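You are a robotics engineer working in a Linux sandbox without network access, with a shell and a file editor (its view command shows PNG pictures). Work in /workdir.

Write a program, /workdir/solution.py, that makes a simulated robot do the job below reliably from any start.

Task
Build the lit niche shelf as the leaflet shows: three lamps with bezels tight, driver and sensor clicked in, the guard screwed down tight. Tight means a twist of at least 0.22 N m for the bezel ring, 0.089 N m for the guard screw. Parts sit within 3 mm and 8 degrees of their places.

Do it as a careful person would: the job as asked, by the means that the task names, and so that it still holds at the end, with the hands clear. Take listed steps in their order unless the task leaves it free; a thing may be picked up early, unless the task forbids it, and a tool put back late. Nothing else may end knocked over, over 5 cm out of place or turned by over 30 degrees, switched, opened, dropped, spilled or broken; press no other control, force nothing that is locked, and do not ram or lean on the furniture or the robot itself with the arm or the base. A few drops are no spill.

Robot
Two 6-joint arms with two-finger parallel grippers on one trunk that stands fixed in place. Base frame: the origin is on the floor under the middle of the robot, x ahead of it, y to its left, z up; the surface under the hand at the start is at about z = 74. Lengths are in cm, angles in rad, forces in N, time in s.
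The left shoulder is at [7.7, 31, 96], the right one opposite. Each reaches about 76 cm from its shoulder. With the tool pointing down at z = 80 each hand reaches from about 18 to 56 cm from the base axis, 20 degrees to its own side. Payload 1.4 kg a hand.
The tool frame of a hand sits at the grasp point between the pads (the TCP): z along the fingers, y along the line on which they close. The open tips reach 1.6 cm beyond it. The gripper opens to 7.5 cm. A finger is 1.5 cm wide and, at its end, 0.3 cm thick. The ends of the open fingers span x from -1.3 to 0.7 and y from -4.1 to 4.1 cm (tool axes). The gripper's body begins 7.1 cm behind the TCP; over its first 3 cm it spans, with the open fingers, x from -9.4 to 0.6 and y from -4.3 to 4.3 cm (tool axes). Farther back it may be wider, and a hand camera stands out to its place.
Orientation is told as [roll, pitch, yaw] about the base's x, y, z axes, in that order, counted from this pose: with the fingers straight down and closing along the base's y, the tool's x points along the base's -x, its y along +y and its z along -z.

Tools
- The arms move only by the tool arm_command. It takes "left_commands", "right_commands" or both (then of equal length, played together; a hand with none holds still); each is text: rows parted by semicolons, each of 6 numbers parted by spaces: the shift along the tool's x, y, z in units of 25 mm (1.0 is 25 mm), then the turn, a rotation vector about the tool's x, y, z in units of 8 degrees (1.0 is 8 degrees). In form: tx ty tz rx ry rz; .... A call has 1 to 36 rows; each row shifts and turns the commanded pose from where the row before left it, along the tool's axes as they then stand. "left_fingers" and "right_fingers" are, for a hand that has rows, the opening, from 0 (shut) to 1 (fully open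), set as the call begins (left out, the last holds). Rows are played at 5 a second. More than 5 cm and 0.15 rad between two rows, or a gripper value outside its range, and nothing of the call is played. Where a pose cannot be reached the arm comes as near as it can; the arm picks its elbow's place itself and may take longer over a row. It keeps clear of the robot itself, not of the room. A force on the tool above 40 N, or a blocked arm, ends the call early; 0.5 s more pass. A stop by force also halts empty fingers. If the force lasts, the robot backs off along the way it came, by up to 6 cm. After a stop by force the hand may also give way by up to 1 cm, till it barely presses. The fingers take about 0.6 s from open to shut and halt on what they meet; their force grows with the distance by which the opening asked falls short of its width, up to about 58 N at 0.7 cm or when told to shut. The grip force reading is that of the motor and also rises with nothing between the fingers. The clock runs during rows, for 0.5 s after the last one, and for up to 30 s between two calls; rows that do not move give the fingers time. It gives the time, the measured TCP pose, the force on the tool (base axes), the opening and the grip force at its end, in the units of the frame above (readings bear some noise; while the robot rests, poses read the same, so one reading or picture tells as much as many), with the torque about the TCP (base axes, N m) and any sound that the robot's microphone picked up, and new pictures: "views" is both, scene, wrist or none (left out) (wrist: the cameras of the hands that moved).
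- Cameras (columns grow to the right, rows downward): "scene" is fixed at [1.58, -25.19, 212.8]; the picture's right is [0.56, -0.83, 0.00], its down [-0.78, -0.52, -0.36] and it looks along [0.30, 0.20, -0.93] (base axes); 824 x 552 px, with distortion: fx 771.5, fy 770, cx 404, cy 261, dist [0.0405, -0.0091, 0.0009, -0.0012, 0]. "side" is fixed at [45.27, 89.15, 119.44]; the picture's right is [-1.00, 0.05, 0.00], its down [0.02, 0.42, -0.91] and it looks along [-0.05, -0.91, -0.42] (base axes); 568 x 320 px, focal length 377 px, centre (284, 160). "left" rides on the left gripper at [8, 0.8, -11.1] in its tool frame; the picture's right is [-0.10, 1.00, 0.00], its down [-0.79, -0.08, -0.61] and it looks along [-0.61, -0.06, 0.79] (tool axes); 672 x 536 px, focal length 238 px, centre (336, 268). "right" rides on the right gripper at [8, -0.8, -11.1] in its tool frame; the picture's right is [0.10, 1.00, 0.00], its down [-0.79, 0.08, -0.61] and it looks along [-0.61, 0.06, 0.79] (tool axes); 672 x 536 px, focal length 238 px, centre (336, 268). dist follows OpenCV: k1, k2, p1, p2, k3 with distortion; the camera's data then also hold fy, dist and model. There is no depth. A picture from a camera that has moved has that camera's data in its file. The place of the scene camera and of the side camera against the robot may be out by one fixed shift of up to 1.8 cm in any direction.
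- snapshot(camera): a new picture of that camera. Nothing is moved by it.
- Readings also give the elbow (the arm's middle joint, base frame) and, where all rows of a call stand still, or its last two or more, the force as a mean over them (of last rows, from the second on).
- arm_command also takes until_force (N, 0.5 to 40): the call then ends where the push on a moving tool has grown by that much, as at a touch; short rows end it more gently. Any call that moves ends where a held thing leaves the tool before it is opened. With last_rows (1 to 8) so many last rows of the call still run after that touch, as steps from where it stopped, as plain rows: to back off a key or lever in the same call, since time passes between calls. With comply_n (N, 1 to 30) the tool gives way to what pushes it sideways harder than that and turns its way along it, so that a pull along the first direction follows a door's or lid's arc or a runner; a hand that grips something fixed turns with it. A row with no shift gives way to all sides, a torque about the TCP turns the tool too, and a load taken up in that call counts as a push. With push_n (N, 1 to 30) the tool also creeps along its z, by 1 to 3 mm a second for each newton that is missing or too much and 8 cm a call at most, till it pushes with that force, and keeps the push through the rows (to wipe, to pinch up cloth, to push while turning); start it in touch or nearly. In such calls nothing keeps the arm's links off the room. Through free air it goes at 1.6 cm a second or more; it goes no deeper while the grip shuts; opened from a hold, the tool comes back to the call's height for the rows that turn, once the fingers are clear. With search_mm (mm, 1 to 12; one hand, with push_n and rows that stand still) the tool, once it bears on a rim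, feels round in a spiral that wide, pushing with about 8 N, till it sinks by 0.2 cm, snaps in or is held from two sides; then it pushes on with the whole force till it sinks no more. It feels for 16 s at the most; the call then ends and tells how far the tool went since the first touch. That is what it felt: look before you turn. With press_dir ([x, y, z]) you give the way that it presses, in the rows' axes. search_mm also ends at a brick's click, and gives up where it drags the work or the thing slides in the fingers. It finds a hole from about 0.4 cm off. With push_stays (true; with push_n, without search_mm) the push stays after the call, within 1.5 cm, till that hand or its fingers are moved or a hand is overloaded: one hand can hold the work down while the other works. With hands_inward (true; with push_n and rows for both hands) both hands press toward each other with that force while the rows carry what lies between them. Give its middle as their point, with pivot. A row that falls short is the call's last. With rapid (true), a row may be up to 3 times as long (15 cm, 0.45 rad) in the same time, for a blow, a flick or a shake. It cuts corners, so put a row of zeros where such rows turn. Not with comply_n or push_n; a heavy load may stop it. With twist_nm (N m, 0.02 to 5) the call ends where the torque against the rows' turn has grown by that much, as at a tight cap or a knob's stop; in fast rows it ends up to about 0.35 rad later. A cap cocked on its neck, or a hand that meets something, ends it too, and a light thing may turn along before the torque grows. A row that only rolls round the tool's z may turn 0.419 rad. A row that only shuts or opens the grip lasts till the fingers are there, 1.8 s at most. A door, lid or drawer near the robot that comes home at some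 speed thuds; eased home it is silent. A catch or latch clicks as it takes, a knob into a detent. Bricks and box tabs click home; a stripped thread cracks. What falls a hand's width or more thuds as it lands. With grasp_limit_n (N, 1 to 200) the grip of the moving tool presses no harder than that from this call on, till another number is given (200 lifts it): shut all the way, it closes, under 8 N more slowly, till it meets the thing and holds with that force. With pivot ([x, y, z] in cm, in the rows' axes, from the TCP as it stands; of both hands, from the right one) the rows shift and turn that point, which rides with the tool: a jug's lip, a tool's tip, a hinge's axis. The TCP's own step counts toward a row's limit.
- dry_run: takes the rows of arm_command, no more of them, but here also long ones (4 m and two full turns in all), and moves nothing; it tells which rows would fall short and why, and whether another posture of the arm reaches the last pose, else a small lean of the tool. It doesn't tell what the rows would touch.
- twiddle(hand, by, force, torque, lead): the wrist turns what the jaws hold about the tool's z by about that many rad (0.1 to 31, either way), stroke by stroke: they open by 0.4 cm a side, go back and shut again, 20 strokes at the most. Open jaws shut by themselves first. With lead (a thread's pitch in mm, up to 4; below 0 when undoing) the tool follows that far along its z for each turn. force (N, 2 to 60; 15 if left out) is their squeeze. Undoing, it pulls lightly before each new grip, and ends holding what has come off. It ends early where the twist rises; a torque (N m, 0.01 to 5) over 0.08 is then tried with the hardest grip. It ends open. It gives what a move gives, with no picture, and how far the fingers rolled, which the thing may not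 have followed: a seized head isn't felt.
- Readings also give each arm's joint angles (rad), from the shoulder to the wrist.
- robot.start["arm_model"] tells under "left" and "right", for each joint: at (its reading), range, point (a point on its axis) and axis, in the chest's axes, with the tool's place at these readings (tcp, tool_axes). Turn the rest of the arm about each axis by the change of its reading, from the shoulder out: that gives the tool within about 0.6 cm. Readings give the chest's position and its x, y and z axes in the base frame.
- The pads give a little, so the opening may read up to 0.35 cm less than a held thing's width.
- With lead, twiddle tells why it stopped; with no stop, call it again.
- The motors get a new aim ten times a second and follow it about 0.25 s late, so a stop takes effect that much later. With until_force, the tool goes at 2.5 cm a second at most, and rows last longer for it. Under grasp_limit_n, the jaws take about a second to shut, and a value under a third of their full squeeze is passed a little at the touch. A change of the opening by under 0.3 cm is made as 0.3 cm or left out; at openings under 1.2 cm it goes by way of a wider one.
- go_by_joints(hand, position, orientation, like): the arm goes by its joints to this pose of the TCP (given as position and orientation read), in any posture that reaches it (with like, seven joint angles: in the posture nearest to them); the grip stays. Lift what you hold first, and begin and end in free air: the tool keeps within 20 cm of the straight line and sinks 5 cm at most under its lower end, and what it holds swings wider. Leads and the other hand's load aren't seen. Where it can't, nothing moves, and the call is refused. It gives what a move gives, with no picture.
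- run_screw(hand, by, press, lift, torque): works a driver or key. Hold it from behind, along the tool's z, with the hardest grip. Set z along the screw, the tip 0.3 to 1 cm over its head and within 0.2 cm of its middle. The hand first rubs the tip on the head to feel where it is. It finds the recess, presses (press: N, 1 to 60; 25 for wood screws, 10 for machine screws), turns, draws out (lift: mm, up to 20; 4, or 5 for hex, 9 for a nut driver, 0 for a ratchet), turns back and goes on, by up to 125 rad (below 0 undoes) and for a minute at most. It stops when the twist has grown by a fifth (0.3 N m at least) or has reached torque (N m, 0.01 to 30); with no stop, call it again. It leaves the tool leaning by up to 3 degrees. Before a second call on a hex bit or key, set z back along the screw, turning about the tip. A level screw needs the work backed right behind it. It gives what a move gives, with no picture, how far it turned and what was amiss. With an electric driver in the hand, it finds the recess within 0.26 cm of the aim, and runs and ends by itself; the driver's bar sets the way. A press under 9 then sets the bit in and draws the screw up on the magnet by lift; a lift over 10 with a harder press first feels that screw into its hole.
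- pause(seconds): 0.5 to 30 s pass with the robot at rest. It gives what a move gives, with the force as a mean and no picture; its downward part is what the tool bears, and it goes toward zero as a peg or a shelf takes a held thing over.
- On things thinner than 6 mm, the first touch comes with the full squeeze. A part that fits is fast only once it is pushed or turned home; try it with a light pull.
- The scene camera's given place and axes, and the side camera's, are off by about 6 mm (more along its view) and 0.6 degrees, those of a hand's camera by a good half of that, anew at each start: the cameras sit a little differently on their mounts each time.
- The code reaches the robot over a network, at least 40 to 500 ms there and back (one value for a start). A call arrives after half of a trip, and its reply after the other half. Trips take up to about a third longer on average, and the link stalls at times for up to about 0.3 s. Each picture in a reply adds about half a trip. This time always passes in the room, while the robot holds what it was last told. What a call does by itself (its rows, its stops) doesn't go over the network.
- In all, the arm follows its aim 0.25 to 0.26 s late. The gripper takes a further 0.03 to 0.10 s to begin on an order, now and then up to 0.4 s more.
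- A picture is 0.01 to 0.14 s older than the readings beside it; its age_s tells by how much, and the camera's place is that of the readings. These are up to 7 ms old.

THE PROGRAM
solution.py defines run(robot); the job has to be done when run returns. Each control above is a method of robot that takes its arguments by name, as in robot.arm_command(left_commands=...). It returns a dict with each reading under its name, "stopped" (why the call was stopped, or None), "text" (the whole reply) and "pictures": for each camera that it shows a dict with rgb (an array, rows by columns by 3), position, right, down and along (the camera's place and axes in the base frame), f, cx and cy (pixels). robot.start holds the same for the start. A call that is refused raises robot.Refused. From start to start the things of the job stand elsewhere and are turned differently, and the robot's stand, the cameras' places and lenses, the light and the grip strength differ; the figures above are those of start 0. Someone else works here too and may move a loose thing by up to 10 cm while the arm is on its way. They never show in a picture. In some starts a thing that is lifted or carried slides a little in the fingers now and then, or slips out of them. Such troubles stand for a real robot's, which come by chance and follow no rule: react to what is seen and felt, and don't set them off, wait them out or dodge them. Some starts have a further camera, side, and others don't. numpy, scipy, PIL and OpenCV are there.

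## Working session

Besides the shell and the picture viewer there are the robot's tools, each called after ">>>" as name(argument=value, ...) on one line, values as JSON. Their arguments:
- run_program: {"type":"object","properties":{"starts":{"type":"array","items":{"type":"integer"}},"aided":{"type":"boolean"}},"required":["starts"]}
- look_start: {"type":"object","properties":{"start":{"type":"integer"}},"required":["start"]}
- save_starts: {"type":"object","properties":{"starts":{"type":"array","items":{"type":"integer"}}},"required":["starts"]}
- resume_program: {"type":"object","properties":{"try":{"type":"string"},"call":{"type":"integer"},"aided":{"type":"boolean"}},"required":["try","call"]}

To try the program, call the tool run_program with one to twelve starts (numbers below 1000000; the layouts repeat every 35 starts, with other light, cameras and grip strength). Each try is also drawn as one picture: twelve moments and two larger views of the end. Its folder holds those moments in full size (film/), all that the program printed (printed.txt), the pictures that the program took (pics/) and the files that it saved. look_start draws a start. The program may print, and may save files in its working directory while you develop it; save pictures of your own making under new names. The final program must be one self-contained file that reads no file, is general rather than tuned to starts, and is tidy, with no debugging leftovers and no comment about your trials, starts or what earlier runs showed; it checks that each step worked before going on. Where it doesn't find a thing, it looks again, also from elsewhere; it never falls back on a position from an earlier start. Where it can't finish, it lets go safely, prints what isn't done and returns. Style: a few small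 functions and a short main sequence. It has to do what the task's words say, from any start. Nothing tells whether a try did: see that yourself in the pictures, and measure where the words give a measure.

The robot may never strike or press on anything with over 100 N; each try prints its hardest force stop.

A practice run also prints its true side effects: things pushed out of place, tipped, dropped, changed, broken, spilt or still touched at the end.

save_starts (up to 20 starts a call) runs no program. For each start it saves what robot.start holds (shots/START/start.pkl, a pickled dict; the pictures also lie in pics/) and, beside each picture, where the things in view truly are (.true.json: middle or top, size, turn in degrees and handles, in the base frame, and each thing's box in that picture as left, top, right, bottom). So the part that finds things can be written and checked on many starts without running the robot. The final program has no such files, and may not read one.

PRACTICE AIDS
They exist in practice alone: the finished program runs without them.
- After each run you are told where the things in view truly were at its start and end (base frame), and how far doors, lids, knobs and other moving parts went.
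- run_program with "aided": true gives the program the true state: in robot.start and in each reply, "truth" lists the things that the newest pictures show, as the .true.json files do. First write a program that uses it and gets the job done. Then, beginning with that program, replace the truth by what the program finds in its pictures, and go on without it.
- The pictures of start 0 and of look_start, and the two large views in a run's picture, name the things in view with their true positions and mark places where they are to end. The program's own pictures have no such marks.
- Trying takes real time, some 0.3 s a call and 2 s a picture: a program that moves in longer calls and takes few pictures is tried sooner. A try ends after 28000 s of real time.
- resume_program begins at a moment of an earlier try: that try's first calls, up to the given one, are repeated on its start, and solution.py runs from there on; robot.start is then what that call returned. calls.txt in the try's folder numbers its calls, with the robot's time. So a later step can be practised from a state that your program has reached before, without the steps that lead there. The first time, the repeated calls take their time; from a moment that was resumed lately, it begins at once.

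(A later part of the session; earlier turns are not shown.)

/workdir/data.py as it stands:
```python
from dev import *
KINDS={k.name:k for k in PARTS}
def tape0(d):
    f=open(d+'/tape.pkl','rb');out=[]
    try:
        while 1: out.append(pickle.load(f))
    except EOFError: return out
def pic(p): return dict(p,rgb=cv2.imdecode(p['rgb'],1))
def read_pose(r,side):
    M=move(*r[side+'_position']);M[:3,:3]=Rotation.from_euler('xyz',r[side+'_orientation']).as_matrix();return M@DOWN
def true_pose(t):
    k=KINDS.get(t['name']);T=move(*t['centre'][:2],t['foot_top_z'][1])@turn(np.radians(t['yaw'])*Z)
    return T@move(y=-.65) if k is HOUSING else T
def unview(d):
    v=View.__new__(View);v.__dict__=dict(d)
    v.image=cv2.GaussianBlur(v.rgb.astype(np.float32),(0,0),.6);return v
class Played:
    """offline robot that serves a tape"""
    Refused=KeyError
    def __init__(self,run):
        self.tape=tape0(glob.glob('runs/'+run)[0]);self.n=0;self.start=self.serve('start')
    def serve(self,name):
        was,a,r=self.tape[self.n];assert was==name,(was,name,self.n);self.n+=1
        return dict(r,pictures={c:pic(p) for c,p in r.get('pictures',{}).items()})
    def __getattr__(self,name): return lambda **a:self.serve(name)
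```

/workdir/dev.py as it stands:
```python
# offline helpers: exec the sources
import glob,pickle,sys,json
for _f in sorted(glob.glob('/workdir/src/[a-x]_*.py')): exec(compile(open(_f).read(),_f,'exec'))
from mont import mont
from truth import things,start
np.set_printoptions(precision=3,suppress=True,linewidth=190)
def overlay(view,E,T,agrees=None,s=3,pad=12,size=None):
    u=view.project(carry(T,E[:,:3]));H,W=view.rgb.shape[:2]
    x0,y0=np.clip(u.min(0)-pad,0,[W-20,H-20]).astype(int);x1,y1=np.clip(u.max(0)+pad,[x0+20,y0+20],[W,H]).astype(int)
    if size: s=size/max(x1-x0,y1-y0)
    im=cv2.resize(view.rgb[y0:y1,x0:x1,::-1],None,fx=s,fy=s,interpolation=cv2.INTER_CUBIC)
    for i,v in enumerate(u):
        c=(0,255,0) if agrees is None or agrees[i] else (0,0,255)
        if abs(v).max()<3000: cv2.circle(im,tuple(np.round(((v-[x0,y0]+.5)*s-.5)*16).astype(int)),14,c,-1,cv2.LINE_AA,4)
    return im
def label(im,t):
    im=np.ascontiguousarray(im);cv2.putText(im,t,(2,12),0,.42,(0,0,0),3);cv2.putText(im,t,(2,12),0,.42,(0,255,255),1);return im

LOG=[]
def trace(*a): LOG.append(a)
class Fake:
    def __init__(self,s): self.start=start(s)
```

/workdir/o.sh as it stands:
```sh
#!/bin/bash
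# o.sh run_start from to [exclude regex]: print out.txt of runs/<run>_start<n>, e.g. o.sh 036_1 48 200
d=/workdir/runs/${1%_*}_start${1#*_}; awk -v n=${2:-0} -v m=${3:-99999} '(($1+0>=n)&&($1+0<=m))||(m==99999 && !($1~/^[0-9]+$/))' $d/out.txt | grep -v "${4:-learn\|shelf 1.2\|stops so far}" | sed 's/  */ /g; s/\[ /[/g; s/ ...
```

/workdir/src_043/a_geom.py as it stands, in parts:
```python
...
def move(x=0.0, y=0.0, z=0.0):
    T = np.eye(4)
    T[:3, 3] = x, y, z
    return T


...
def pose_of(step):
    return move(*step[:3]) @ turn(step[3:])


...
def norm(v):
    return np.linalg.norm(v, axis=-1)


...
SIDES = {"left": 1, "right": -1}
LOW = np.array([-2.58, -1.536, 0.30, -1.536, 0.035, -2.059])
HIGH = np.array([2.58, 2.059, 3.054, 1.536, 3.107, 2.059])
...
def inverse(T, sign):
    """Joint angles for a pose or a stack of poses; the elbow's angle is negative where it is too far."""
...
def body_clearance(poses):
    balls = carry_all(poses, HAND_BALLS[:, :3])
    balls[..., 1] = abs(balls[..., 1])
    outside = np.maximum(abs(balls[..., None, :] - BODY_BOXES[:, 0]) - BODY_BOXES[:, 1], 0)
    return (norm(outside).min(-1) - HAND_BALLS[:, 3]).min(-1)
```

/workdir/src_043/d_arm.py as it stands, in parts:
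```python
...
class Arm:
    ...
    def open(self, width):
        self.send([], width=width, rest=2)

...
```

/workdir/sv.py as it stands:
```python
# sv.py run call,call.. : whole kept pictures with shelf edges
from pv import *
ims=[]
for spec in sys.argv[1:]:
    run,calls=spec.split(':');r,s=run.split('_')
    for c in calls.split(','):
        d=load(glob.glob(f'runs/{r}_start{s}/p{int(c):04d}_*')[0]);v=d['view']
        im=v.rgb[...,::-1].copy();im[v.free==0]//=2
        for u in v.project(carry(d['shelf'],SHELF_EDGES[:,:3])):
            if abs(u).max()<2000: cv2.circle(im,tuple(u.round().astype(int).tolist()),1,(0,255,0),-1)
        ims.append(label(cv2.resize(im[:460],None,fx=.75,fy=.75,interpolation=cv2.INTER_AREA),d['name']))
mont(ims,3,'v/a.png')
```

View /workdir/v/a.png

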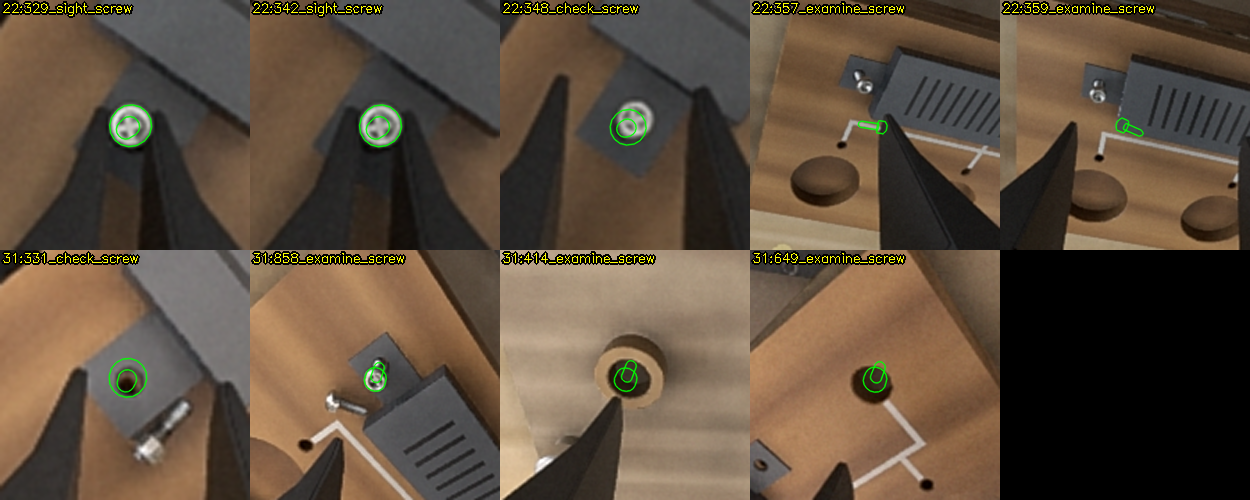

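```bash
cd /workdir; ./o.sh 043_31 314 326 'learn\|shelf 1' 110;  ./o.sh 043_19 403 419 'learn\|shelf 1' 110; cat > t94.py <<'E'
from data import *
import sys
run,side=sys.argv[1:3]; tp=tape0('runs/'+run); sg=SIDES[side]
for i in range(int(sys.argv[3]),int(sys.argv[4])+1):
    n,a,r=tp[i]
    if side+'_position' not in r: continue
    T=read_pose(r,side); q=inverse(T,sg)
    print(i,n[:4],a.get(side+'_commands','').count(';')+1,T[:3,3].round(2),'q',q.round(2),'margin %.2f'%np.minimum(q-LOW,HIGH-q).min(),'body %.1f'%body_clearance(T),r[side+'_contact_force'],r[side+'_width'],r['time_s'])
E
python3 t94.py 043_start31 right 314 327; python3 t94.py 043_start19 left 404 416
```

```text
 314 rehearse [1.8 -0.8 0.4 0.5 -0.1 -0.2]
 315 rehearse [-0.2 -0. 0.3 0.1 0.1 -0.1]
 316 load 0.92 [-0. -0. -0.]
 318 load 0.91 [-0. 0. -0.]
 318 off seat [2.6 2.9 1.2] [0.1 -0.3 -0.1]
 319 side [4.2 -0.4]
 321 rehearse [-2.5 1.2 -0.7 -0.1 0.1 0.1]
 322 rehearse [-0.1 -0.4 -0.2 -0.2 0.1 0.3]
 323 load 0.89 [0. 0. 0.]
 325 load 0.93 [-0.8 0. -0.6]
 325 off seat [13.1 4.4 -1.2] [-0.6 0.1 1.7]
 326 side [2.7 -1.4]
 405 load 0.66 [0.4 0.2 0.3]
 406 rehearse [0.2 -0.5 0.6 -0.1 0.1 0.]
 407 load 0.68 [-0. 0. -0.]
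 409 load 0.72 [-0.1 -0.8 -0.1]
 409 off seat [15. -6.8 0.6] [3. -1. -0.9]
 410 side [8.8 0.3]
 412 rehearse [1.2 -0.6 0.9 -0.1 -0.3 0.1]
 413 rehearse [-0.2 -0.1 0.7 -0.1 -0.1 0.1]
 414 load 0.64 [-0.1 -0.1 -0.1]
 416 load 0.61 [-0. 0. -0.]
 416 off seat [-1.1 -0.6 1.3] [0.1 -0.2 -0.]
 417 rehearse [-0.3 -0.7 -0. -0. -0. -0.]
 418 rehearse [-0.2 -0.5 -0.1 -0.2 -0.2 0.]
 419 load 0.54 [-0. -0. 0.]
 419 TROUBLE the guard screw has moved in the fingers
314 arm_ 11 [29.99 -6.14 80.2 ] q [0.41 0.76 1.8  0.87 0.99 1.11] margin 0.67 body 11.0 [-0.1, 0.2, 0.2] 0.8 755.8
315 arm_ 11 [29.79 -6.06 80.19] q [0.41 0.76 1.8  0.87 1.   1.11] margin 0.67 body 10.8 [-0.4, 0.1, 1.4] 0.8 758.6
316 arm_ 1 [29.79 -6.06 80.19] q [0.41 0.76 1.8  0.87 1.   1.11] margin 0.66 body 10.8 [-0.9, 0.4, 0.0] 0.8 759.4
317 arm_ 16 [29.73 -6.07 79.35] q [0.41 0.78 1.8  0.85 0.99 1.11] margin 0.69 body 10.7 [0.1, -1.3, 2.2] 0.8 763.4
318 arm_ 1 [29.73 -6.07 79.35] q [0.41 0.78 1.8  0.85 0.99 1.11] margin 0.69 body 10.7 [0.6, -0.2, 2.4] 0.8 764.2
319 arm_ 5 [29.87 -5.61 79.32] q [0.42 0.81 1.76 0.88 0.98 1.12] margin 0.66 body 10.9 [-0.4, -2.0, 4.4] 0.8 766.0
320 arm_ 3 [29.83 -5.73 79.32] q [0.42 0.79 1.79 0.84 0.98 1.12] margin 0.69 body 10.8 [1.3, 1.1, 1.7] 0.8 767.2
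321 arm_ 12 [29.29 -6.38 80.11] q [0.41 0.74 1.83 0.86 1.   1.11] margin 0.68 body 10.3 [0.6, -1.0, 0.9] 0.8 770.2
322 arm_ 11 [29.53 -6.54 80.16] q [0.41 0.75 1.81 0.87 1.   1.1 ] margin 0.66 body 10.5 [0.0, 0.9, 0.7] 0.8 772.9
323 arm_ 1 [29.53 -6.54 80.16] q [0.41 0.75 1.81 0.87 1.   1.1 ] margin 0.66 body 10.5 [0.3, 0.4, 0.6] 0.8 773.7
324 arm_ 16 [29.79 -6.22 79.06] q [0.41 0.78 1.81 0.83 0.99 1.1 ] margin 0.71 body 10.8 [0.6, 0.4, -0.4] 0.8 778.3
325 arm_ 1 [29.79 -6.22 79.06] q [0.41 0.78 1.81 0.83 0.99 1.1 ] margin 0.71 body 10.8 [-0.2, 0.5, 0.8] 0.8 779.0
326 arm_ 5 [29.92 -5.97 78.93] q [0.41 0.81 1.78 0.86 0.99 1.11] margin 0.67 body 10.9 [-1.4, -1.2, 1.0] 0.76 780.9
327 arm_ 3 [29.7  -6.12 78.97] q [0.41 0.78 1.81 0.82 0.99 1.11] margin 0.71 body 10.7 [2.3, 0.3, 0.1] 0.76 782.0
404 arm_ 31 [33.56  4.7  81.67] q [0.37 0.71 1.83 0.72 0.9  1.34] margin 0.72 body 14.0 [2.0, 0.0, 2.4] 0.8 1030.1
405 arm_ 1 [33.56  4.73 81.69] q [0.37 0.71 1.84 0.72 0.9  1.34] margin 0.72 body 14.0 [-0.2, 0.3, 0.4] 0.8 1031.1
406 arm_ 11 [33.08  4.99 80.44] q [0.36 0.73 1.87 0.66 0.89 1.33] margin 0.73 body 13.5 [0.2, -0.7, 1.5] 0.8 1034.4
407 arm_ 1 [33.08  4.99 80.44] q [0.36 0.72 1.87 0.66 0.89 1.33] margin 0.72 body 13.5 [-0.5, -0.2, -0.7] 0.8 1035.4
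408 arm_ 16 [33.75  4.58 79.74] q [0.36 0.75 1.86 0.61 0.88 1.33] margin 0.73 body 14.2 [0.5, -0.3, 3.4] 0.8 1039.7
409 arm_ 1 [33.75  4.58 79.74] q [0.36 0.75 1.86 0.61 0.88 1.33] margin 0.73 body 14.2 [0.3, 0.1, 3.1] 0.8 1040.7
410 arm_ 5 [32.91  4.89 79.77] q [0.36 0.73 1.92 0.58 0.87 1.34] margin 0.72 body 13.3 [1.1, -0.7, 2.1] 0.8 1042.8
411 arm_ 3 [33.03  4.8  79.76] q [0.36 0.75 1.88 0.63 0.87 1.34] margin 0.72 body 13.5 [-0.6, 1.3, 3.0] 0.8 1044.2
412 arm_ 12 [33.38  4.6  80.52] q [0.37 0.73 1.85 0.67 0.9  1.34] margin 0.72 body 13.8 [1.6, -0.3, -0.8] 0.8 1047.4
413 arm_ 11 [33.26  4.68 80.5 ] q [0.37 0.73 1.85 0.67 0.9  1.34] margin 0.72 body 13.7 [-0.1, 0.7, 0.8] 0.8 1050.4
414 arm_ 1 [33.25  4.66 80.44] q [0.37 0.73 1.86 0.67 0.9  1.34] margin 0.72 body 13.7 [0.1, 0.2, 0.8] 0.8 1051.4
415 arm_ 16 [32.24  5.14 79.78] q [0.37 0.72 1.93 0.61 0.9  1.36] margin 0.70 body 12.6 [-1.7, -0.4, 2.3] 0.8 1055.7
416 arm_ 1 [32.24  5.14 79.78] q [0.37 0.72 1.93 0.61 0.9  1.36] margin 0.70 body 12.6 [-0.8, 1.5, 3.3] 0.8 1056.7
```

```bash
cd /workdir; ./o.sh 043_31 316 331 'rehearse\|load' 130 | grep "shelf\|learn";  ./o.sh 043_19 405 419 'rehearse\|load' 130| grep "shelf\|learn"; rm -f v/a.png; python3 sv.py 043_31:323,325 043_19:407 
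```

```text
 316 shelf 1.2 379 0.85
 316 learn right [0.3 -0.5 -0.6 0.6 -0.2 0.2] [0.2 -0.1 -0.4 0.3 -0.2 0.1]
 318 shelf 1.2 364 0.82
 318 learn right [0.4 0.3 0.4 0.3 -0.1 -0.] [0.1 0.1 0.1 0.2 -0.1 0.]
 323 shelf 1.2 380 0.83
 323 learn right [1.2 -0.1 -0.2 0.4 -0.1 0.] [0.5 -0. -0.3 0.3 -0.1 0.]
 325 shelf 1.2 376 0.84
 325 learn right [-0.5 0. 0.6 0.1 0.2 0.1] [-0.2 0. 0.3 0.1 0.1 0.]
 331 shelf 1.2 386 0.86
 331 learn right [2.4 1.4 0.2 -0. -0.1 0.3] [0.7 0.4 -0.3 0.1 -0.1 0.1]
 405 shelf 1.2 335 0.84
 405 learn left [-0.7 1. 3. 0.2 0.2 0.6] [-0.2 0.1 0.3 0.1 0.1 0.]
 407 shelf 1.2 313 0.82
 407 learn left [0.4 -0.1 1.1 0. 0.1 0.1] [0. -0. 0.4 0. 0.1 0.]
 409 shelf 1.2 337 0.83
 409 learn left [1.3 -0.6 -1.5 -0.9 -0.4 -0.6] [0.7 -0.1 -1. -0.7 -0.3 -0.1]
 414 shelf 1.2 325 0.8
 414 learn left [0.3 -0.7 -2.2 -0.4 -0.3 -0.3] [0.4 -0.2 -1.1 -0.4 -0.3 -0.1]
 416 shelf 1.2 320 0.84
 416 learn left [0.2 -0.6 -0.1 -0.3 -0.1 0.1] [0.1 -0.2 -0.1 -0.2 -0.1 -0.]
```

View /workdir/v/a.png

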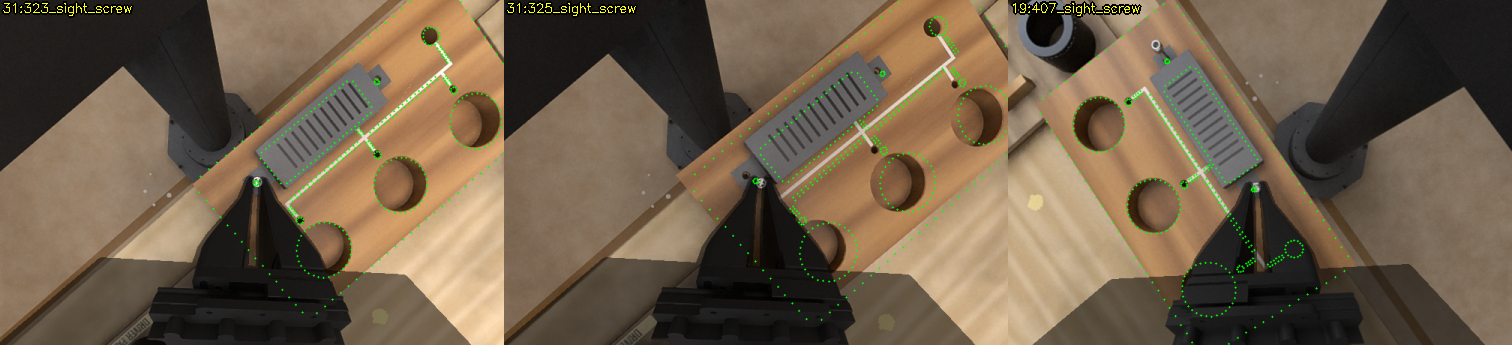

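```bash
cd /workdir; cat > t95.py <<'E'
# moves of the shelf between pictures (truth)
from data import *
import sys
for run in sorted(glob.glob('runs/%s*'%sys.argv[1])):
    try: tp=tape0(run)
    except Exception as e: print(run,e); continue
    last=None; out=[]
    stage={int(l.split()[0]):l.split()[2] for l in open(run+'/out.txt') if ' ===== ' in l}
    for i,(n,a,r) in enumerate(tp):
        t=[x for x in r.get('truth') or [] if x['name']=='niche shelf']
        if not t or not r.get('pictures'): continue
        p=np.r_[t[0]['centre'][:2],t[0]['yaw']]
        if last is not None and (norm((p-last[1])[:2])>.25 or abs(p-last[1])[2]>1.5):
            st=stage[max(k for k in stage if k<=i-1)]
            if st!='move_shelf': out.append('%s %d-%d (%.1f,%.1f,%d)'%(st,last[0],i,*(p-last[1])))
        last=(i,p)
    print(run[5:],'; '.join(out))
E
python3 t95.py 043
```

```text
043_start0 
043_start11 
043_start13 screw1 375-381 (-0.1,-0.3,-1)
043_start15 
043_start19 screw1 407-409 (-0.9,0.7,1)
043_start20 
043_start22 
043_start24 
043_start31 screw0 323-325 (-0.7,-0.5,-2)
043_start34 fix-screw 872-882 (0.3,-0.2,1); fix-screw 882-892 (0.3,-1.0,1)
043_start5 
043_start7 fix-screw 538-551 (0.2,0.6,-1)
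```

```bash
cd /workdir; cat > t96.py <<'E'
from data import *
import sys
run,side=sys.argv[1:3]; tp=tape0('runs/'+run)
for i in map(int,sys.argv[3:]):
    n,a,r=tp[i]; T0=read_pose(tp[i-1][2],side); T=T0.copy(); out=[]
    for row in a[side+'_commands'].split(';'):
        T=T@pose_of(np.array(row.split(),float)*np.repeat([2.5,np.radians(8)],3)); out.append(((T@move(z=2.3))[:3,3]-(T0@move(z=2.3))[:3,3]).round(1).tolist())
    print(i,out,'end',(read_pose(r,side)-T0)[:3,3].round(2),'dt %.1f'%(r['time_s']-tp[i-1][2]['time_s']),[l for l in r['text'].split('\n') if not l.startswith(('left_','right_','chest','time'))])
E
python3 t96.py 043_start19 left 406 408 415; python3 t96.py 043_start31 right 317 324;  python3 t96.py 043_start13 left 376 377 378 379 380 381; python3 t96.py 043_start15 right 326 327;  ./o.sh 043_15 313 328 'learn\|shelf 1' 110
```

```text
406 [[1.5, -0.0, 1.5], [1.5, -0.0, 1.5], [1.1, 0.0, 1.0], [0.7, 0.0, 0.5], [0.4, 0.1, 0.1], [0.2, 0.1, -0.3], [-0.0, 0.1, -0.5], [-0.2, 0.1, -0.7], [-0.3, 0.2, -0.9], [-0.5, 0.2, -1.1], [-0.5, 0.2, -1.1]] end [-0.48  0.26 -1.25] dt 3.3 ["left joints allow a turn about the tool's z of: [3.491, -0.698]"]
408 [[1.9, -0.3, 2.6], [1.9, -0.3, 2.6], [1.6, -0.2, 2.1], [1.2, -0.2, 1.5], [0.9, -0.2, 1.1], [0.6, -0.2, 0.8], [0.4, -0.1, 0.5], [0.3, -0.1, 0.3], [0.1, -0.1, 0.1], [-0.0, -0.1, -0.1], [-0.0, -0.1, -0.3], [-0.0, -0.1, -0.6], [-0.1, -0.1, -0.9], [-0.1, -0.1, -1.2], [-0.1, -0.1, -1.5], [-0.1, -0.1, -1.5]] end [ 0.67 -0.41 -0.7 ] dt 4.3 ["left joints allow a turn about the tool's z of: [3.491, -0.698]"]
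415 [[1.0, 0.3, 2.8], [1.0, 0.3, 2.8], [0.6, 0.3, 2.3], [0.2, 0.4, 1.7], [-0.1, 0.4, 1.3], [-0.3, 0.4, 1.0], [-0.5, 0.5, 0.8], [-0.7, 0.5, 0.6], [-0.8, 0.5, 0.4], [-1.0, 0.5, 0.2], [-1.0, 0.5, -0.1], [-1.0, 0.5, -0.4], [-1.0, 0.5, -0.7], [-1.0, 0.5, -0.9], [-1.0, 0.5, -1.2], [-1.0, 0.5, -1.2]] end [-1.01  0.48 -0.66] dt 4.3 ["left joints allow a turn about the tool's z of: [3.665, -0.524]"]
317 [[1.9, 0.4, 2.5], [1.9, 0.4, 2.5], [1.6, 0.3, 2.0], [1.2, 0.2, 1.5], [0.9, 0.2, 1.1], [0.7, 0.1, 0.8], [0.5, 0.1, 0.6], [0.3, 0.0, 0.4], [0.2, 0.0, 0.2], [0.0, -0.0, 0.0], [0.0, -0.0, -0.3], [-0.0, -0.0, -0.5], [-0.0, -0.0, -0.8], [-0.0, -0.0, -1.1], [-0.0, -0.0, -1.4], [-0.0, -0.0, -1.4]] end [-0.06 -0.01 -0.84] dt 4.0 ["right joints allow a turn about the tool's z of: [0.873, -3.316]"]
324 [[1.9, 0.6, 2.5], [1.9, 0.6, 2.5], [1.5, 0.5, 2.0], [1.1, 0.4, 1.5], [0.8, 0.3, 1.1], [0.6, 0.3, 0.8], [0.4, 0.2, 0.6], [0.2, 0.2, 0.4], [0.1, 0.2, 0.2], [-0.1, 0.1, 0.0], [-0.1, 0.1, -0.2], [-0.1, 0.1, -0.5], [-0.1, 0.1, -0.8], [-0.1, 0.1, -1.1], [-0.1, 0.1, -1.3], [-0.1, 0.1, -1.3]] end [ 0.26  0.32 -1.1 ] dt 4.6 ["right joints allow a turn about the tool's z of: [0.873, -3.316]"]
326 [[0.0, 0.0, 0.0]] end [0. 0. 0.] dt 0.9 ["right joints allow a turn about the tool's z of: [1.222, -2.967]"]
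327 [[1.8, 0.5, 2.4], [1.8, 0.5, 2.4], [1.4, 0.4, 1.9], [1.0, 0.4, 1.4], [0.7, 0.3, 1.1], [0.5, 0.2, 0.8], [0.3, 0.2, 0.6], [0.2, 0.2, 0.4], [0.0, 0.1, 0.3], [-0.1, 0.1, 0.1], [-0.1, 0.1, -0.2], [-0.1, 0.1, -0.5], [-0.1, 0.1, -0.8], [-0.1, 0.1, -1.0], [-0.1, 0.1, -1.3], [-0.1, 0.1, -1.3]] end [-0.06  0.19 -1.22] dt 3.8 ["right joints allow a turn about the tool's z of: [1.222, -2.967]", 'stopped in row 16 (right hand): the held thing left the tool; the commanded pose is now the measured one']
 313 shut 0.78 41.5
 316 load 0.85 [0.8 -0. 0.6]
 317 rehearse [-0.3 -1.2 -0.1 0.3 -0.1 -0.2]
 318 rehearse [-0.2 0.2 0.3 0.3 -0.1 -0.2]
 319 load 0.91 [-0. 0. -0.]
 321 load 0.92 [-0. 0. -0.]
 321 off seat [1.8 4.8 0.5] [0.1 0.1 0.2]
 322 side [3.5 -0.]
 324 rehearse [-0.7 1.2 -0.2 -0. 0. -0.1]
 325 rehearse [-0. -0.2 0.4 0. -0.2 0.3]
 326 load 0.89 [0.1 0. 0.1]
 327 ! 797.9 right ['stopped in row 16 (right hand): the held thing left the tool; the commanded pose is now t
 327 TROUBLE the right arm was stopped: stopped in row 16 (right hand): the held thing left the tool; the comm
 328 ! 799.1 right ['heard: thud, thud']Traceback (most recent call last):
  File "/workdir/t96.py", line 6, in <module>
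    for row in a[side+'_commands'].split(';'):
               ~^^^^^^^^^^^^^^^^^^
KeyError: 'left_commands'
```

```bash
cd /workdir; cat > taps.sh <<'E'
#!/bin/bash
for d in $(ls -d /workdir/runs/$1* | sort -t t -k3 -n); do awk '/===== screw[01]/{p=1} /===== fix-screw/{p=0} p' $d/out.txt | grep "off seat\|check guard s\|side \|TROUBLE\|shut" | sed 's/  */ /g; s/\[ /[/g; s/ \]/]/g' | awk -v s=${d##*start} '/shut/{printf "\n%s:%s G%s", s, $1, $3; next} /off seat/{printf " T%s,%s,%s", $4,$5,$6; next} / side /{printf " side%s,%s", $3,$4; next} /check/{printf " CHECK%s,%s", $5,$6; next} {printf " !%s", $NF}' | grep "T\[" | cut -c1-260; done
E
chmod +x taps.sh; ./taps.sh 042; echo; ./taps.sh 041
```

```text
0:1207 G0.75 T[3.4,4.,5.2] T[0.3,0.3,5.1] !one !was !screw
0:1440 G0.78 T[0.3,1.3,15.4] T[2.7,-1.5,12.7] !was sideside,* !**options)
5:896 G0.77 T[2.6,-4.2,1.9] T[-0.2,-0.2,-0.4] CHECK[-0.1,-0.3
5:969 G0.74 T[1.8,1.6,16.1] !one
5:1035 G0.78 T[0.9,0.7,13.7] T[5.5,-2.4,17.3] T[4.9,-1.7,17.6] T[5.9,-1.3,18.7] !one
5:1133 G0.78 T[1.7,1.2,14.9] T[3.6,-6.3,15.8] T[4.3,-3.6,15.5] T[4.5,-3.8,15.7] T[4.3,-3.9,14.8] T[3.6,-3.7,14.6] !one
7:1000 G0.8 T[3.1,3.5,-0.] T[0.2,0.1,-2.4] CHECK[0.4,-0.2
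7:1046 G0.78 T[3.6,4.7,3.5] T[-0.4,0.5,3.2] T[-0.6,-0.3,3.5] T[0.2,-0.8,3.2] T[-1.,1.9,3.4] T[-1.,1.5,3.2] T[-1.2,-0.9,3.2] T[1.8,-2.6,3.2] T[-2.5,3.1,3.1] !in
7:1120 G0.78 T[2.5,5.3,4.9] T[0.8,0.6,5.3] T[-0.2,0.9,5.] T[0.6,-1.1,5.4] T[-0.7,-0.4,5.6] T[1.1,0.9,4.9] T[-0.4,0.5,5.2] T[2.1,-1.,5.3] T[-2.2,1.5,5.5] !in
7:1195 G0.82 T[3.3,3.3,2.7] T[0.7,0.1,2.3] T[0.5,1.5,2.3] T[0.8,-1.2,2.6] T[-0.8,1.,2.4] T[0.9,0.6,3.2] T[-1.,-1.3,2.9] T[1.2,-1.2,2.7] T[-1.6,1.5,2.5] !in
7:1269 G0.8 T[3.4,5.,8.] T[0.8,0.3,8.3] T[0.3,1.4,7.9] T[1.3,-0.2,7.3] T[-1.2,0.5,7.7] T[0.1,1.5,8.1] T[-0.3,-1.,7.6] T[2.9,-0.5,7.3] T[-1.5,2.5,7.6] !in
11:915 G0.78 T[3.7,3.9,5.4] T[-0.1,-0.2,4.] CHECK[-0.,-0.1
11:1001 G0.74 T[-3.1,-3.8,6.6] T[0.1,-0.1,4.4] CHECK[-0.2,-0.1 !screw !screw !screw
13:797 G0.79 T[2.3,4.4,-0.3] T[-0.5,0.1,-3.2] CHECK[-0.5,-0.3 !screw
15:870 G0.78 T[3.8,4.2,5.1] T[-0.7,0.3,3.] CHECK[-0.7,0.5 !screw
15:1149 G0.78 T[2.3,1.8,15.7] T[1.6,-2.7,13.7] CHECK[-5.6,0.8 !right !sight !sight !screw
19:1019 G0.78 T[3.9,4.5,3.8] T[0.6,0.4,1.2] CHECK[0.5,0.6
19:1385 G0.78 T[-3.9,2.,1.3] T[-2.,-1.4,1.6] T[-1.5,0.3,1.6] T[0.,2.,1.6] T[0.1,-0.1,-0.] CHECK[0.2,-0. !screw !**options)
20:997 G0.8 T[3.4,1.6,17.] T[11.,-0.6,13.5] CHECK[-6.3,-1.9 !right !screw !screw
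20:1228 G0.76 T[5.,2.3,15.8] T[4.1,-0.9,14.3] CHECK[-6.2,-0.3 !right
22:885 G0.78 T[5.1,4.5,3.] T[-0.5,0.7,-0.1] CHECK[-0.6,0.6 !screw !screw
22:1180 G0.82 T[-3.9,-3.7,-1.1] T[0.1,-0.1,-1.] T[-0.1,1.7,-1.] T[-0.6,1.3,-1.] T[-0.5,0.2,-3.5] CHECK[-0.1,0.5 !was
24:972 G0.77 T[3.5,3.3,2.7] T[0.,0.4,2.4] T[-0.2,0.1,-1.] CHECK[-0.2,0.
24:1070 G0.8 T[-4.6,0.5,0.6] T[-0.1,-0.2,-1.9] CHECK[-0.2,-0. !was !there !there
31:1020 G0.8 T[2.8,5.1,2.4] T[0.,-0.1,-0.4] CHECK[0.1,-0.4
31:1060 G0.8 T[3.,5.5,6.4] T[0.3,0.8,6.] T[1.1,-0.1,6.1] T[0.,0.2,5.4] T[-2.5,0.4,6.7] T[0.8,2.8,5.1] CHECK[-6.2,-3.6 !right !one !sight !enough
34:1271 G0.77 T[-3.8,-4.1,-0.1] T[-0.7,0.3,0.1] T[-0.,-0.6,-1.] T[-0.8,0.9,-0.3] T[-0.3,-0.6,-1.] T[-0.2,-0.7,-1.] T[1.3,2.,-0.3] T[-1.6,3.2,-0.5] T[-0.3,-0.7,-1.] !in
34:1344 G0.8 T[9.9,7.8,7.2] T[4.9,3.6,7.9] T[1.7,-0.3,7.4] T[5.3,0.5,7.2] T[1.7,-0.2,5.3] CHECK[4.7,3.9 !right
34:1576 G0.77 T[-5.,1.4,1.1] T[-0.1,-0.5,-1.5] CHECK[-0.1,-0.4

11:176 G0.78 T[4.3,3.1,1.8] T[0.1,0.,0.6] T[-0.2,-0.3,0.1] CHECK[-0.3,-0.5 !was !screw !screw !was !was
15:177 G0.78 T[3.4,4.4,3.7] T[-0.3,0.1,1.1] CHECK[-0.3,0.2 !screw !screw !screw !up !up
19:203 G0.77 T[4.,3.1,-0.7] T[-0.3,0.2,-0.9] T[0.1,0.1,-3.4] CHECK[0.1,-0.2 !screw !sight !sight !sight !was !sight !sight !sight
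20:198 G0.8 T[3.9,4.4,1.8] T[0.7,-0.1,-0.3] CHECK[0.8,-0.2 !was !was !was !was !was
```

```bash
cd /workdir; python3 - <<'E'
from data import *
tp=tape0('runs/043_start0'); last=None
for i,(n,a,r) in enumerate(tp):
    if not r.get('pictures'): continue
    t=[(x['centre'],x['foot_top_z']) for x in r.get('truth') or [] if 'module' in x['name'] and x['centre'][1]<17]
    if t and t!=last: print(i,t); last=t
E
./o.sh 043_0 17 52 'learn\|shelf 1\|rehearse\|settle\|scene\|track\|load' 150; for x in "0 560 582" "20 596 614" "34 965 981" "7 868 881"; do set -- $x; echo "-- $1"; ./o.sh 043_$1 $2 $3 'learn\|shelf 1\|rehearse\|settle\|scene\|track\|load' 110; done
```

```text
0 [([48.3, 15.4, 75.2], [74.0, 76.4])]
54 [([48.9, -2.6, 74.7], [73.4, 76.1])]
56 [([48.4, -2.3, 73.6], [72.4, 74.9])]
58 [([48.5, -2.4, 73.6], [72.4, 74.9])]
60 [([48.6, -2.5, 73.6], [72.4, 74.8])]
71 [([48.6, -2.5, 73.7], [72.5, 74.9])]
76 [([48.5, -2.4, 73.7], [72.5, 74.9])]
78 [([48.6, -2.4, 73.6], [72.4, 74.8])]
92 [([48.5, -2.2, 73.6], [72.4, 74.8])]
95 [([48.4, -2.2, 73.6], [72.4, 74.8])]
97 [([48.3, -2.1, 73.5], [72.3, 74.7])]
102 [([48.3, -2.2, 73.6], [72.4, 74.9])]
112 [([48.5, -2.1, 73.6], [72.4, 74.8])]
117 [([48.4, -2.1, 73.6], [72.4, 74.8])]
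119 [([48.3, -2.1, 73.7], [72.5, 74.9])]
122 [([48.1, -2.0, 73.5], [72.3, 74.7])]
132 [([48.1, -2.1, 73.6], [72.4, 74.8])]
135 [([48.2, -2.1, 73.6], [72.4, 74.8])]
137 [([48.3, -2.2, 73.7], [72.4, 74.9])]
139 [([48.4, -2.3, 73.5], [72.3, 74.7])]
142 [([48.4, -2.3, 73.7], [72.5, 74.9])]
152 [([48.3, -2.0, 73.5], [72.3, 74.7])]
155 [([48.3, -2.0, 73.7], [72.5, 74.9])]
157 [([48.2, -2.1, 73.7], [72.5, 74.9])]
159 [([48.3, -2.1, 73.6], [72.4, 74.8])]
162 [([48.3, -2.2, 73.6], [72.4, 74.8])]
173 [([48.2, -2.3, 73.6], [72.4, 74.8])]
176 [([48.1, -2.4, 73.7], [72.5, 74.9])]
178 [([48.1, -2.4, 73.6], [72.4, 74.8])]
183 [([48.1, -2.4, 73.7], [72.5, 74.9])]
197 [([48.2, -2.5, 73.7], [72.5, 74.9])]
199 [([48.4, -2.4, 73.6], [72.4, 74.8])]
201 [([48.3, -2.5, 73.7], [72.5, 74.9])]
204 [([48.3, -2.5, 73.7], [72.4, 74.9])]
211 [([48.4, -2.5, 73.7], [72.5, 74.9])]
215 [([48.3, -2.5, 73.6], [72.4, 74.8])]
217 [([48.4, -2.4, 73.5], [72.3, 74.7])]
221 [([48.5, -2.4, 73.6], [72.4, 74.8])]
225 [([48.3, -2.5, 73.6], [72.4, 74.8])]
236 [([48.4, -2.6, 73.7], [72.5, 74.9])]
239 [([48.5, -2.5, 73.7], [72.5, 74.9])]
243 [([48.5, -2.4, 73.5], [72.3, 74.7])]
246 [([48.5, -2.6, 73.4], [72.2, 74.6])]
252 [([48.4, -2.5, 73.7], [72.5, 74.9])]
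255 [([48.5, -2.4, 73.5], [72.3, 74.7])]
257 [([48.6, -2.4, 73.7], [72.5, 74.9])]
261 [([48.6, -2.3, 73.7], [72.5, 74.9])]
265 [([48.6, -2.4, 73.6], [72.4, 74.8])]
267 [([48.5, -2.4, 73.7], [72.5, 74.9])]
269 [([48.5, -2.5, 73.7], [72.5, 74.9])]
271 [([48.6, -2.4, 73.6], [72.4, 74.8])]
277 [([48.6, -2.4, 73.7], [72.5, 74.9])]
294 [([48.8, -2.1, 73.7], [72.5, 74.9])]
296 [([48.8, -2.1, 73.7], [72.4, 74.9])]
298 [([48.8, -2.2, 73.6], [72.4, 74.8])]
300 [([48.7, -2.2, 73.6], [72.4, 74.8])]
302 [([48.8, -2.2, 73.6], [72.4, 74.8])]
315 [([48.7, -2.6, 73.6], [72.4, 74.8])]
316 [([48.7, -2.6, 73.7], [72.5, 74.9])]
318 [([48.7, -2.7, 73.5], [72.3, 74.7])]
320 [([48.7, -2.6, 73.6], [72.4, 74.9])]
322 [([48.7, -2.6, 73.7], [72.4, 74.9])]
323 [([48.7, -2.5, 73.6], [72.4, 74.8])]
325 [([48.7, -2.6, 73.6], [72.4, 74.8])]
327 [([48.6, -2.6, 73.6], [72.4, 74.8])]
341 [([48.5, -2.7, 73.6], [72.4, 74.8])]
343 [([48.5, -2.7, 73.7], [72.5, 74.9])]
345 [([48.5, -2.6, 73.6], [72.4, 74.8])]
347 [([48.4, -2.7, 73.7], [72.5, 74.9])]
359 [([48.5, -2.3, 73.7], [72.5, 74.9])]
362 [([48.5, -2.3, 73.6], [72.4, 74.8])]
364 [([48.5, -2.4, 73.5], [72.3, 74.7])]
369 [([48.6, -2.3, 73.6], [72.4, 74.8])]
371 [([48.6, -2.3, 73.6], [72.4, 74.9])]
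377 [([48.6, -2.3, 73.7], [72.5, 74.9])]
380 [([48.5, -2.4, 73.7], [72.5, 74.9])]
382 [([48.5, -2.2, 73.6], [72.4, 74.8])]
384 [([48.5, -2.1, 73.5], [72.3, 74.7])]
386 [([48.7, -2.1, 73.6], [72.4, 74.8])]
388 [([48.7, -2.2, 73.7], [72.5, 74.9])]
390 [([48.7, -2.2, 73.4], [72.2, 74.6])]
392 [([48.7, -2.2, 73.7], [72.5, 74.9])]
407 [([48.7, -2.5, 73.6], [72.4, 74.8])]
409 [([48.6, -2.6, 73.7], [72.5, 74.9])]
411 [([48.6, -2.7, 73.5], [72.2, 74.7])]
415 [([48.6, -2.6, 73.5], [72.3, 74.7])]
417 [([48.6, -2.5, 73.5], [72.3, 74.7])]
426 [([48.8, -2.7, 73.7], [72.5, 74.9])]
429 [([48.7, -2.5, 73.7], [72.5, 74.9])]
431 [([48.7, -2.5, 73.6], [72.4, 74.9])]
436 [([48.7, -2.8, 73.6], [72.4, 74.8])]
438 [([48.8, -2.8, 73.5], [72.3, 74.7])]
444 [([48.7, -2.7, 73.5], [72.3, 74.7])]
447 [([48.7, -2.7, 73.7], [72.5, 74.9])]
462 [([48.5, -2.9, 73.5], [72.3, 74.7])]
485 [([48.4, -2.9, 73.7], [72.5, 74.9])]
503 [([48.4, -2.9, 72.5], [71.3, 73.7])]
 17 ## calibrate OK 45
 17 ===== move_shelf at 45 07:44:40 cpu 3
 17 goal [33.6 0.2 76.8] 1.5707963267948966 from [49.7 -1. 76.8] -0.14299954108081034
 20 plan shelf [49.7 -1. 76.8] tilt 0.0 right direct 1.8 best 1.8 take 1.1 hand tilt 12.0 None
 25 lowered [-1. -0.7 -0.4 -0.2 0.2 0.]
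 27 shut 4.65 40.4
 28 lifted 3.6000092 4.65 [0.9, 0.1, -8.3] [-0.3 -0.1 3.2]
 30 set down [0. 0.1 0.5 -0. 0. -0.]
-- 0
 568 standing -0.9490465655002822 -0.31209341842441063
 575 stroke 38.7 0.78 43.8 [0.3 1. 0.2]
 576 end 3.1 0.78 43.5 [2.6 1.2 0.1] twists [40]
 579 hop [1.4 -1.8 3.8]
 580 stroke 41.8 0.0 45.0 [1.1 -0.9 4.]
 580 TROUBLE the fingers did not get the guard screw
-- 20
 596 hop [0.1 0.7 4.5]
 607 standing -0.8242309698150052 -0.18654809543662054
 613 stroke 37.3 0.0 31.9 [0.9 -0.9 4.2]
 613 TROUBLE the fingers did not get the guard screw
-- 34
 969 stroke 36.6 0.77 44.2 [-0.4 1.2 0.9]
 970 end 1.6 0.77 44.0 [-1.5 1.7 0.5] twists [14]
 973 hop [-1.4 -1.1 0.6]
 974 stroke 38.2 0.77 37.3 [-1.6 -0.1 0.8]
 975 end 1.6 0.77 38.3 [-1.8 3.2 0.7] twists [14]
 977 centre right 13 [351.1 -115.4 785.2] 94.2
 979 hop [-0.8 -0.4 4.5]
 980 stroke 39.7 0.0 6.4 [-0.2 0.8 4.7]
 980 TROUBLE the fingers did not get the guard screw
-- 7
 868 hop [-1.4 0.4 6.4]
 870 centre left 12 [286.4 134.2 785.4] 90.5
 880 TROUBLE the fingers do not come down round the guard screw
```

```bash
cd /workdir; ./o.sh 043_0 31 60 'learn\|shelf 1\|rehearse\|settle\|scene\|load' 150; python3 - <<'E'
from data import *
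tp=tape0('runs/043_start0')
print([(i,[x['centre'] for x in r.get('truth') or [] if 'module' in x['name'] and x['centre'][1]<17]) for i,(n,a,r) in enumerate(tp[:58]) if r.get('pictures')])
E
./o.sh 043_15 346 375 'learn\|shelf 1\|rehearse\|scene\|load' 150; ./o.sh 043_15 428 437 'learn\|shelf 1\|rehearse\|scene\|load' 150; rm -f v/a.png; python3 pv.py 043_start15 '0348,0350,0367,0369,0371,0373,0432,0434,0436,0717' 5 250 60
```

```text
 54 examine light module left [48.1 15.6 75.2] 0.16 [-0.6 1.3 -0.5] tilt 51.0
 56 examine light module left [47. 22.3 76.1] 0.97 [0.2 -0.3 0.] tilt 0.0
 56 plan light module [47.2 22. 77.3] tilt 0.0 left direct inf best 4.0 take 0.0 hand tilt 0.0 (array([35.2, 49.8, 76.4]), np.float64(0.0))
 58 track light module 0.99 [-0.1 0.1 0.1] tilt 0.0
 60 track light module 0.98 [-0. -0.2 -0.1] tilt 0.0
[(0, [[48.3, 15.4, 75.2]]), (3, [[48.3, 15.4, 75.2]]), (5, [[48.3, 15.4, 75.2]]), (7, [[48.3, 15.4, 75.2]]), (9, [[48.3, 15.4, 75.2]]), (13, [[48.3, 15.4, 75.2]]), (15, [[48.3, 15.4, 75.2]]), (17, [[48.3, 15.4, 75.2]]), (20, [[48.3, 15.4, 75.2]]), (22, [[48.3, 15.4, 75.2]]), (37, [[48.3, 15.4, 75.2]]), (39, [[48.3, 15.4, 75.2]]), (41, [[48.3, 15.4, 75.2]]), (45, [[48.3, 15.4, 75.2]]), (47, [[48.3, 15.4, 75.2]]), (49, [[48.3, 15.4, 75.2]]), (52, [[48.3, 15.4, 75.2]]), (54, [[48.9, -2.6, 74.7]]), (56, [[48.4, -2.3, 73.6]])]
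 346 examine guard screw left [29.4 50.7 73.6] 0.1 [-0.5 2.3 0.7] tilt 80.0
 350 settle guard screw [0.6 4.6 4.6 8.] [70.6 28.5 74.5]
 350 settle guard screw [6. 16.7 209.7 10.3] [70.3 28.3 74.7]
 350 examine guard screw left [71.2 27.9 73.6] 0.42 [-1.7 -0.1 1.] tilt 80.0
 355 track driver guard 0.95 [-0.1 0.1 -0.1] tilt 0.0
 355 check driver guard [-1. 0.5 0.] -0.5973860541735121 [0.2 -0.1 -0.]
 355 plan guard screw [70.3 28.3 74.7] tilt 80.0 left direct inf best 32.0 take 21.8 hand tilt 40.0 (array([45.2, 3.4, 74.5]), np.float64(80.0))
 355 shove left [71.4 28.3 75.5] [-6.7 -0.9 0.] -25.8 tilt 46.0 lean 21.0
 360 shove down [1.5 0.1 5.7]
 361 shove end 0 [7.9 0.4 -0.4] [2.6, 0.8, 0.2]
 369 settle guard screw [0.6 4.6 4.6 8.] [67.8 26.9 75.8]
 369 settle guard screw [77.7 111.4 337.5 84.8] [68.3 27.1 75.7]
 369 examine guard screw left [65.4 27.3 74.6] 0.37 [2.9 -0.2 0.2] tilt 0.0
 373 settle guard screw [0.6 4.6 4.6 8.] [70.6 27.7 74.5]
 373 settle guard screw [28.3 19.2 158.8 17.6] [69.7 27.3 75.2]
 373 examine guard screw left [68.5 27.7 74.6] 0.34 [0.4 -0.4 0.4] tilt 80.0
 434 settle guard screw [0.6 4.6 4.6 8.] [70.3 27.5 74.5]
 434 settle guard screw [49.2 12. 98.7 14.8] [68.8 27.3 75.6]
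 434 examine guard screw left [65.4 27.3 74.6] 0.39 [2.6 -0.2 0.8] tilt 80.0
 434 plan guard screw [68.8 27.3 75.6] tilt 80.0 left direct inf best 12.4 take 1.8 hand tilt 34.0 (array([51.5, 27.6, 75.4]), np.float64(80.0))
 436 track guard screw 0.21 [0.1 -0. 0.4] tilt 80.0
 436 TROUBLE the guard screw is not where it was
```

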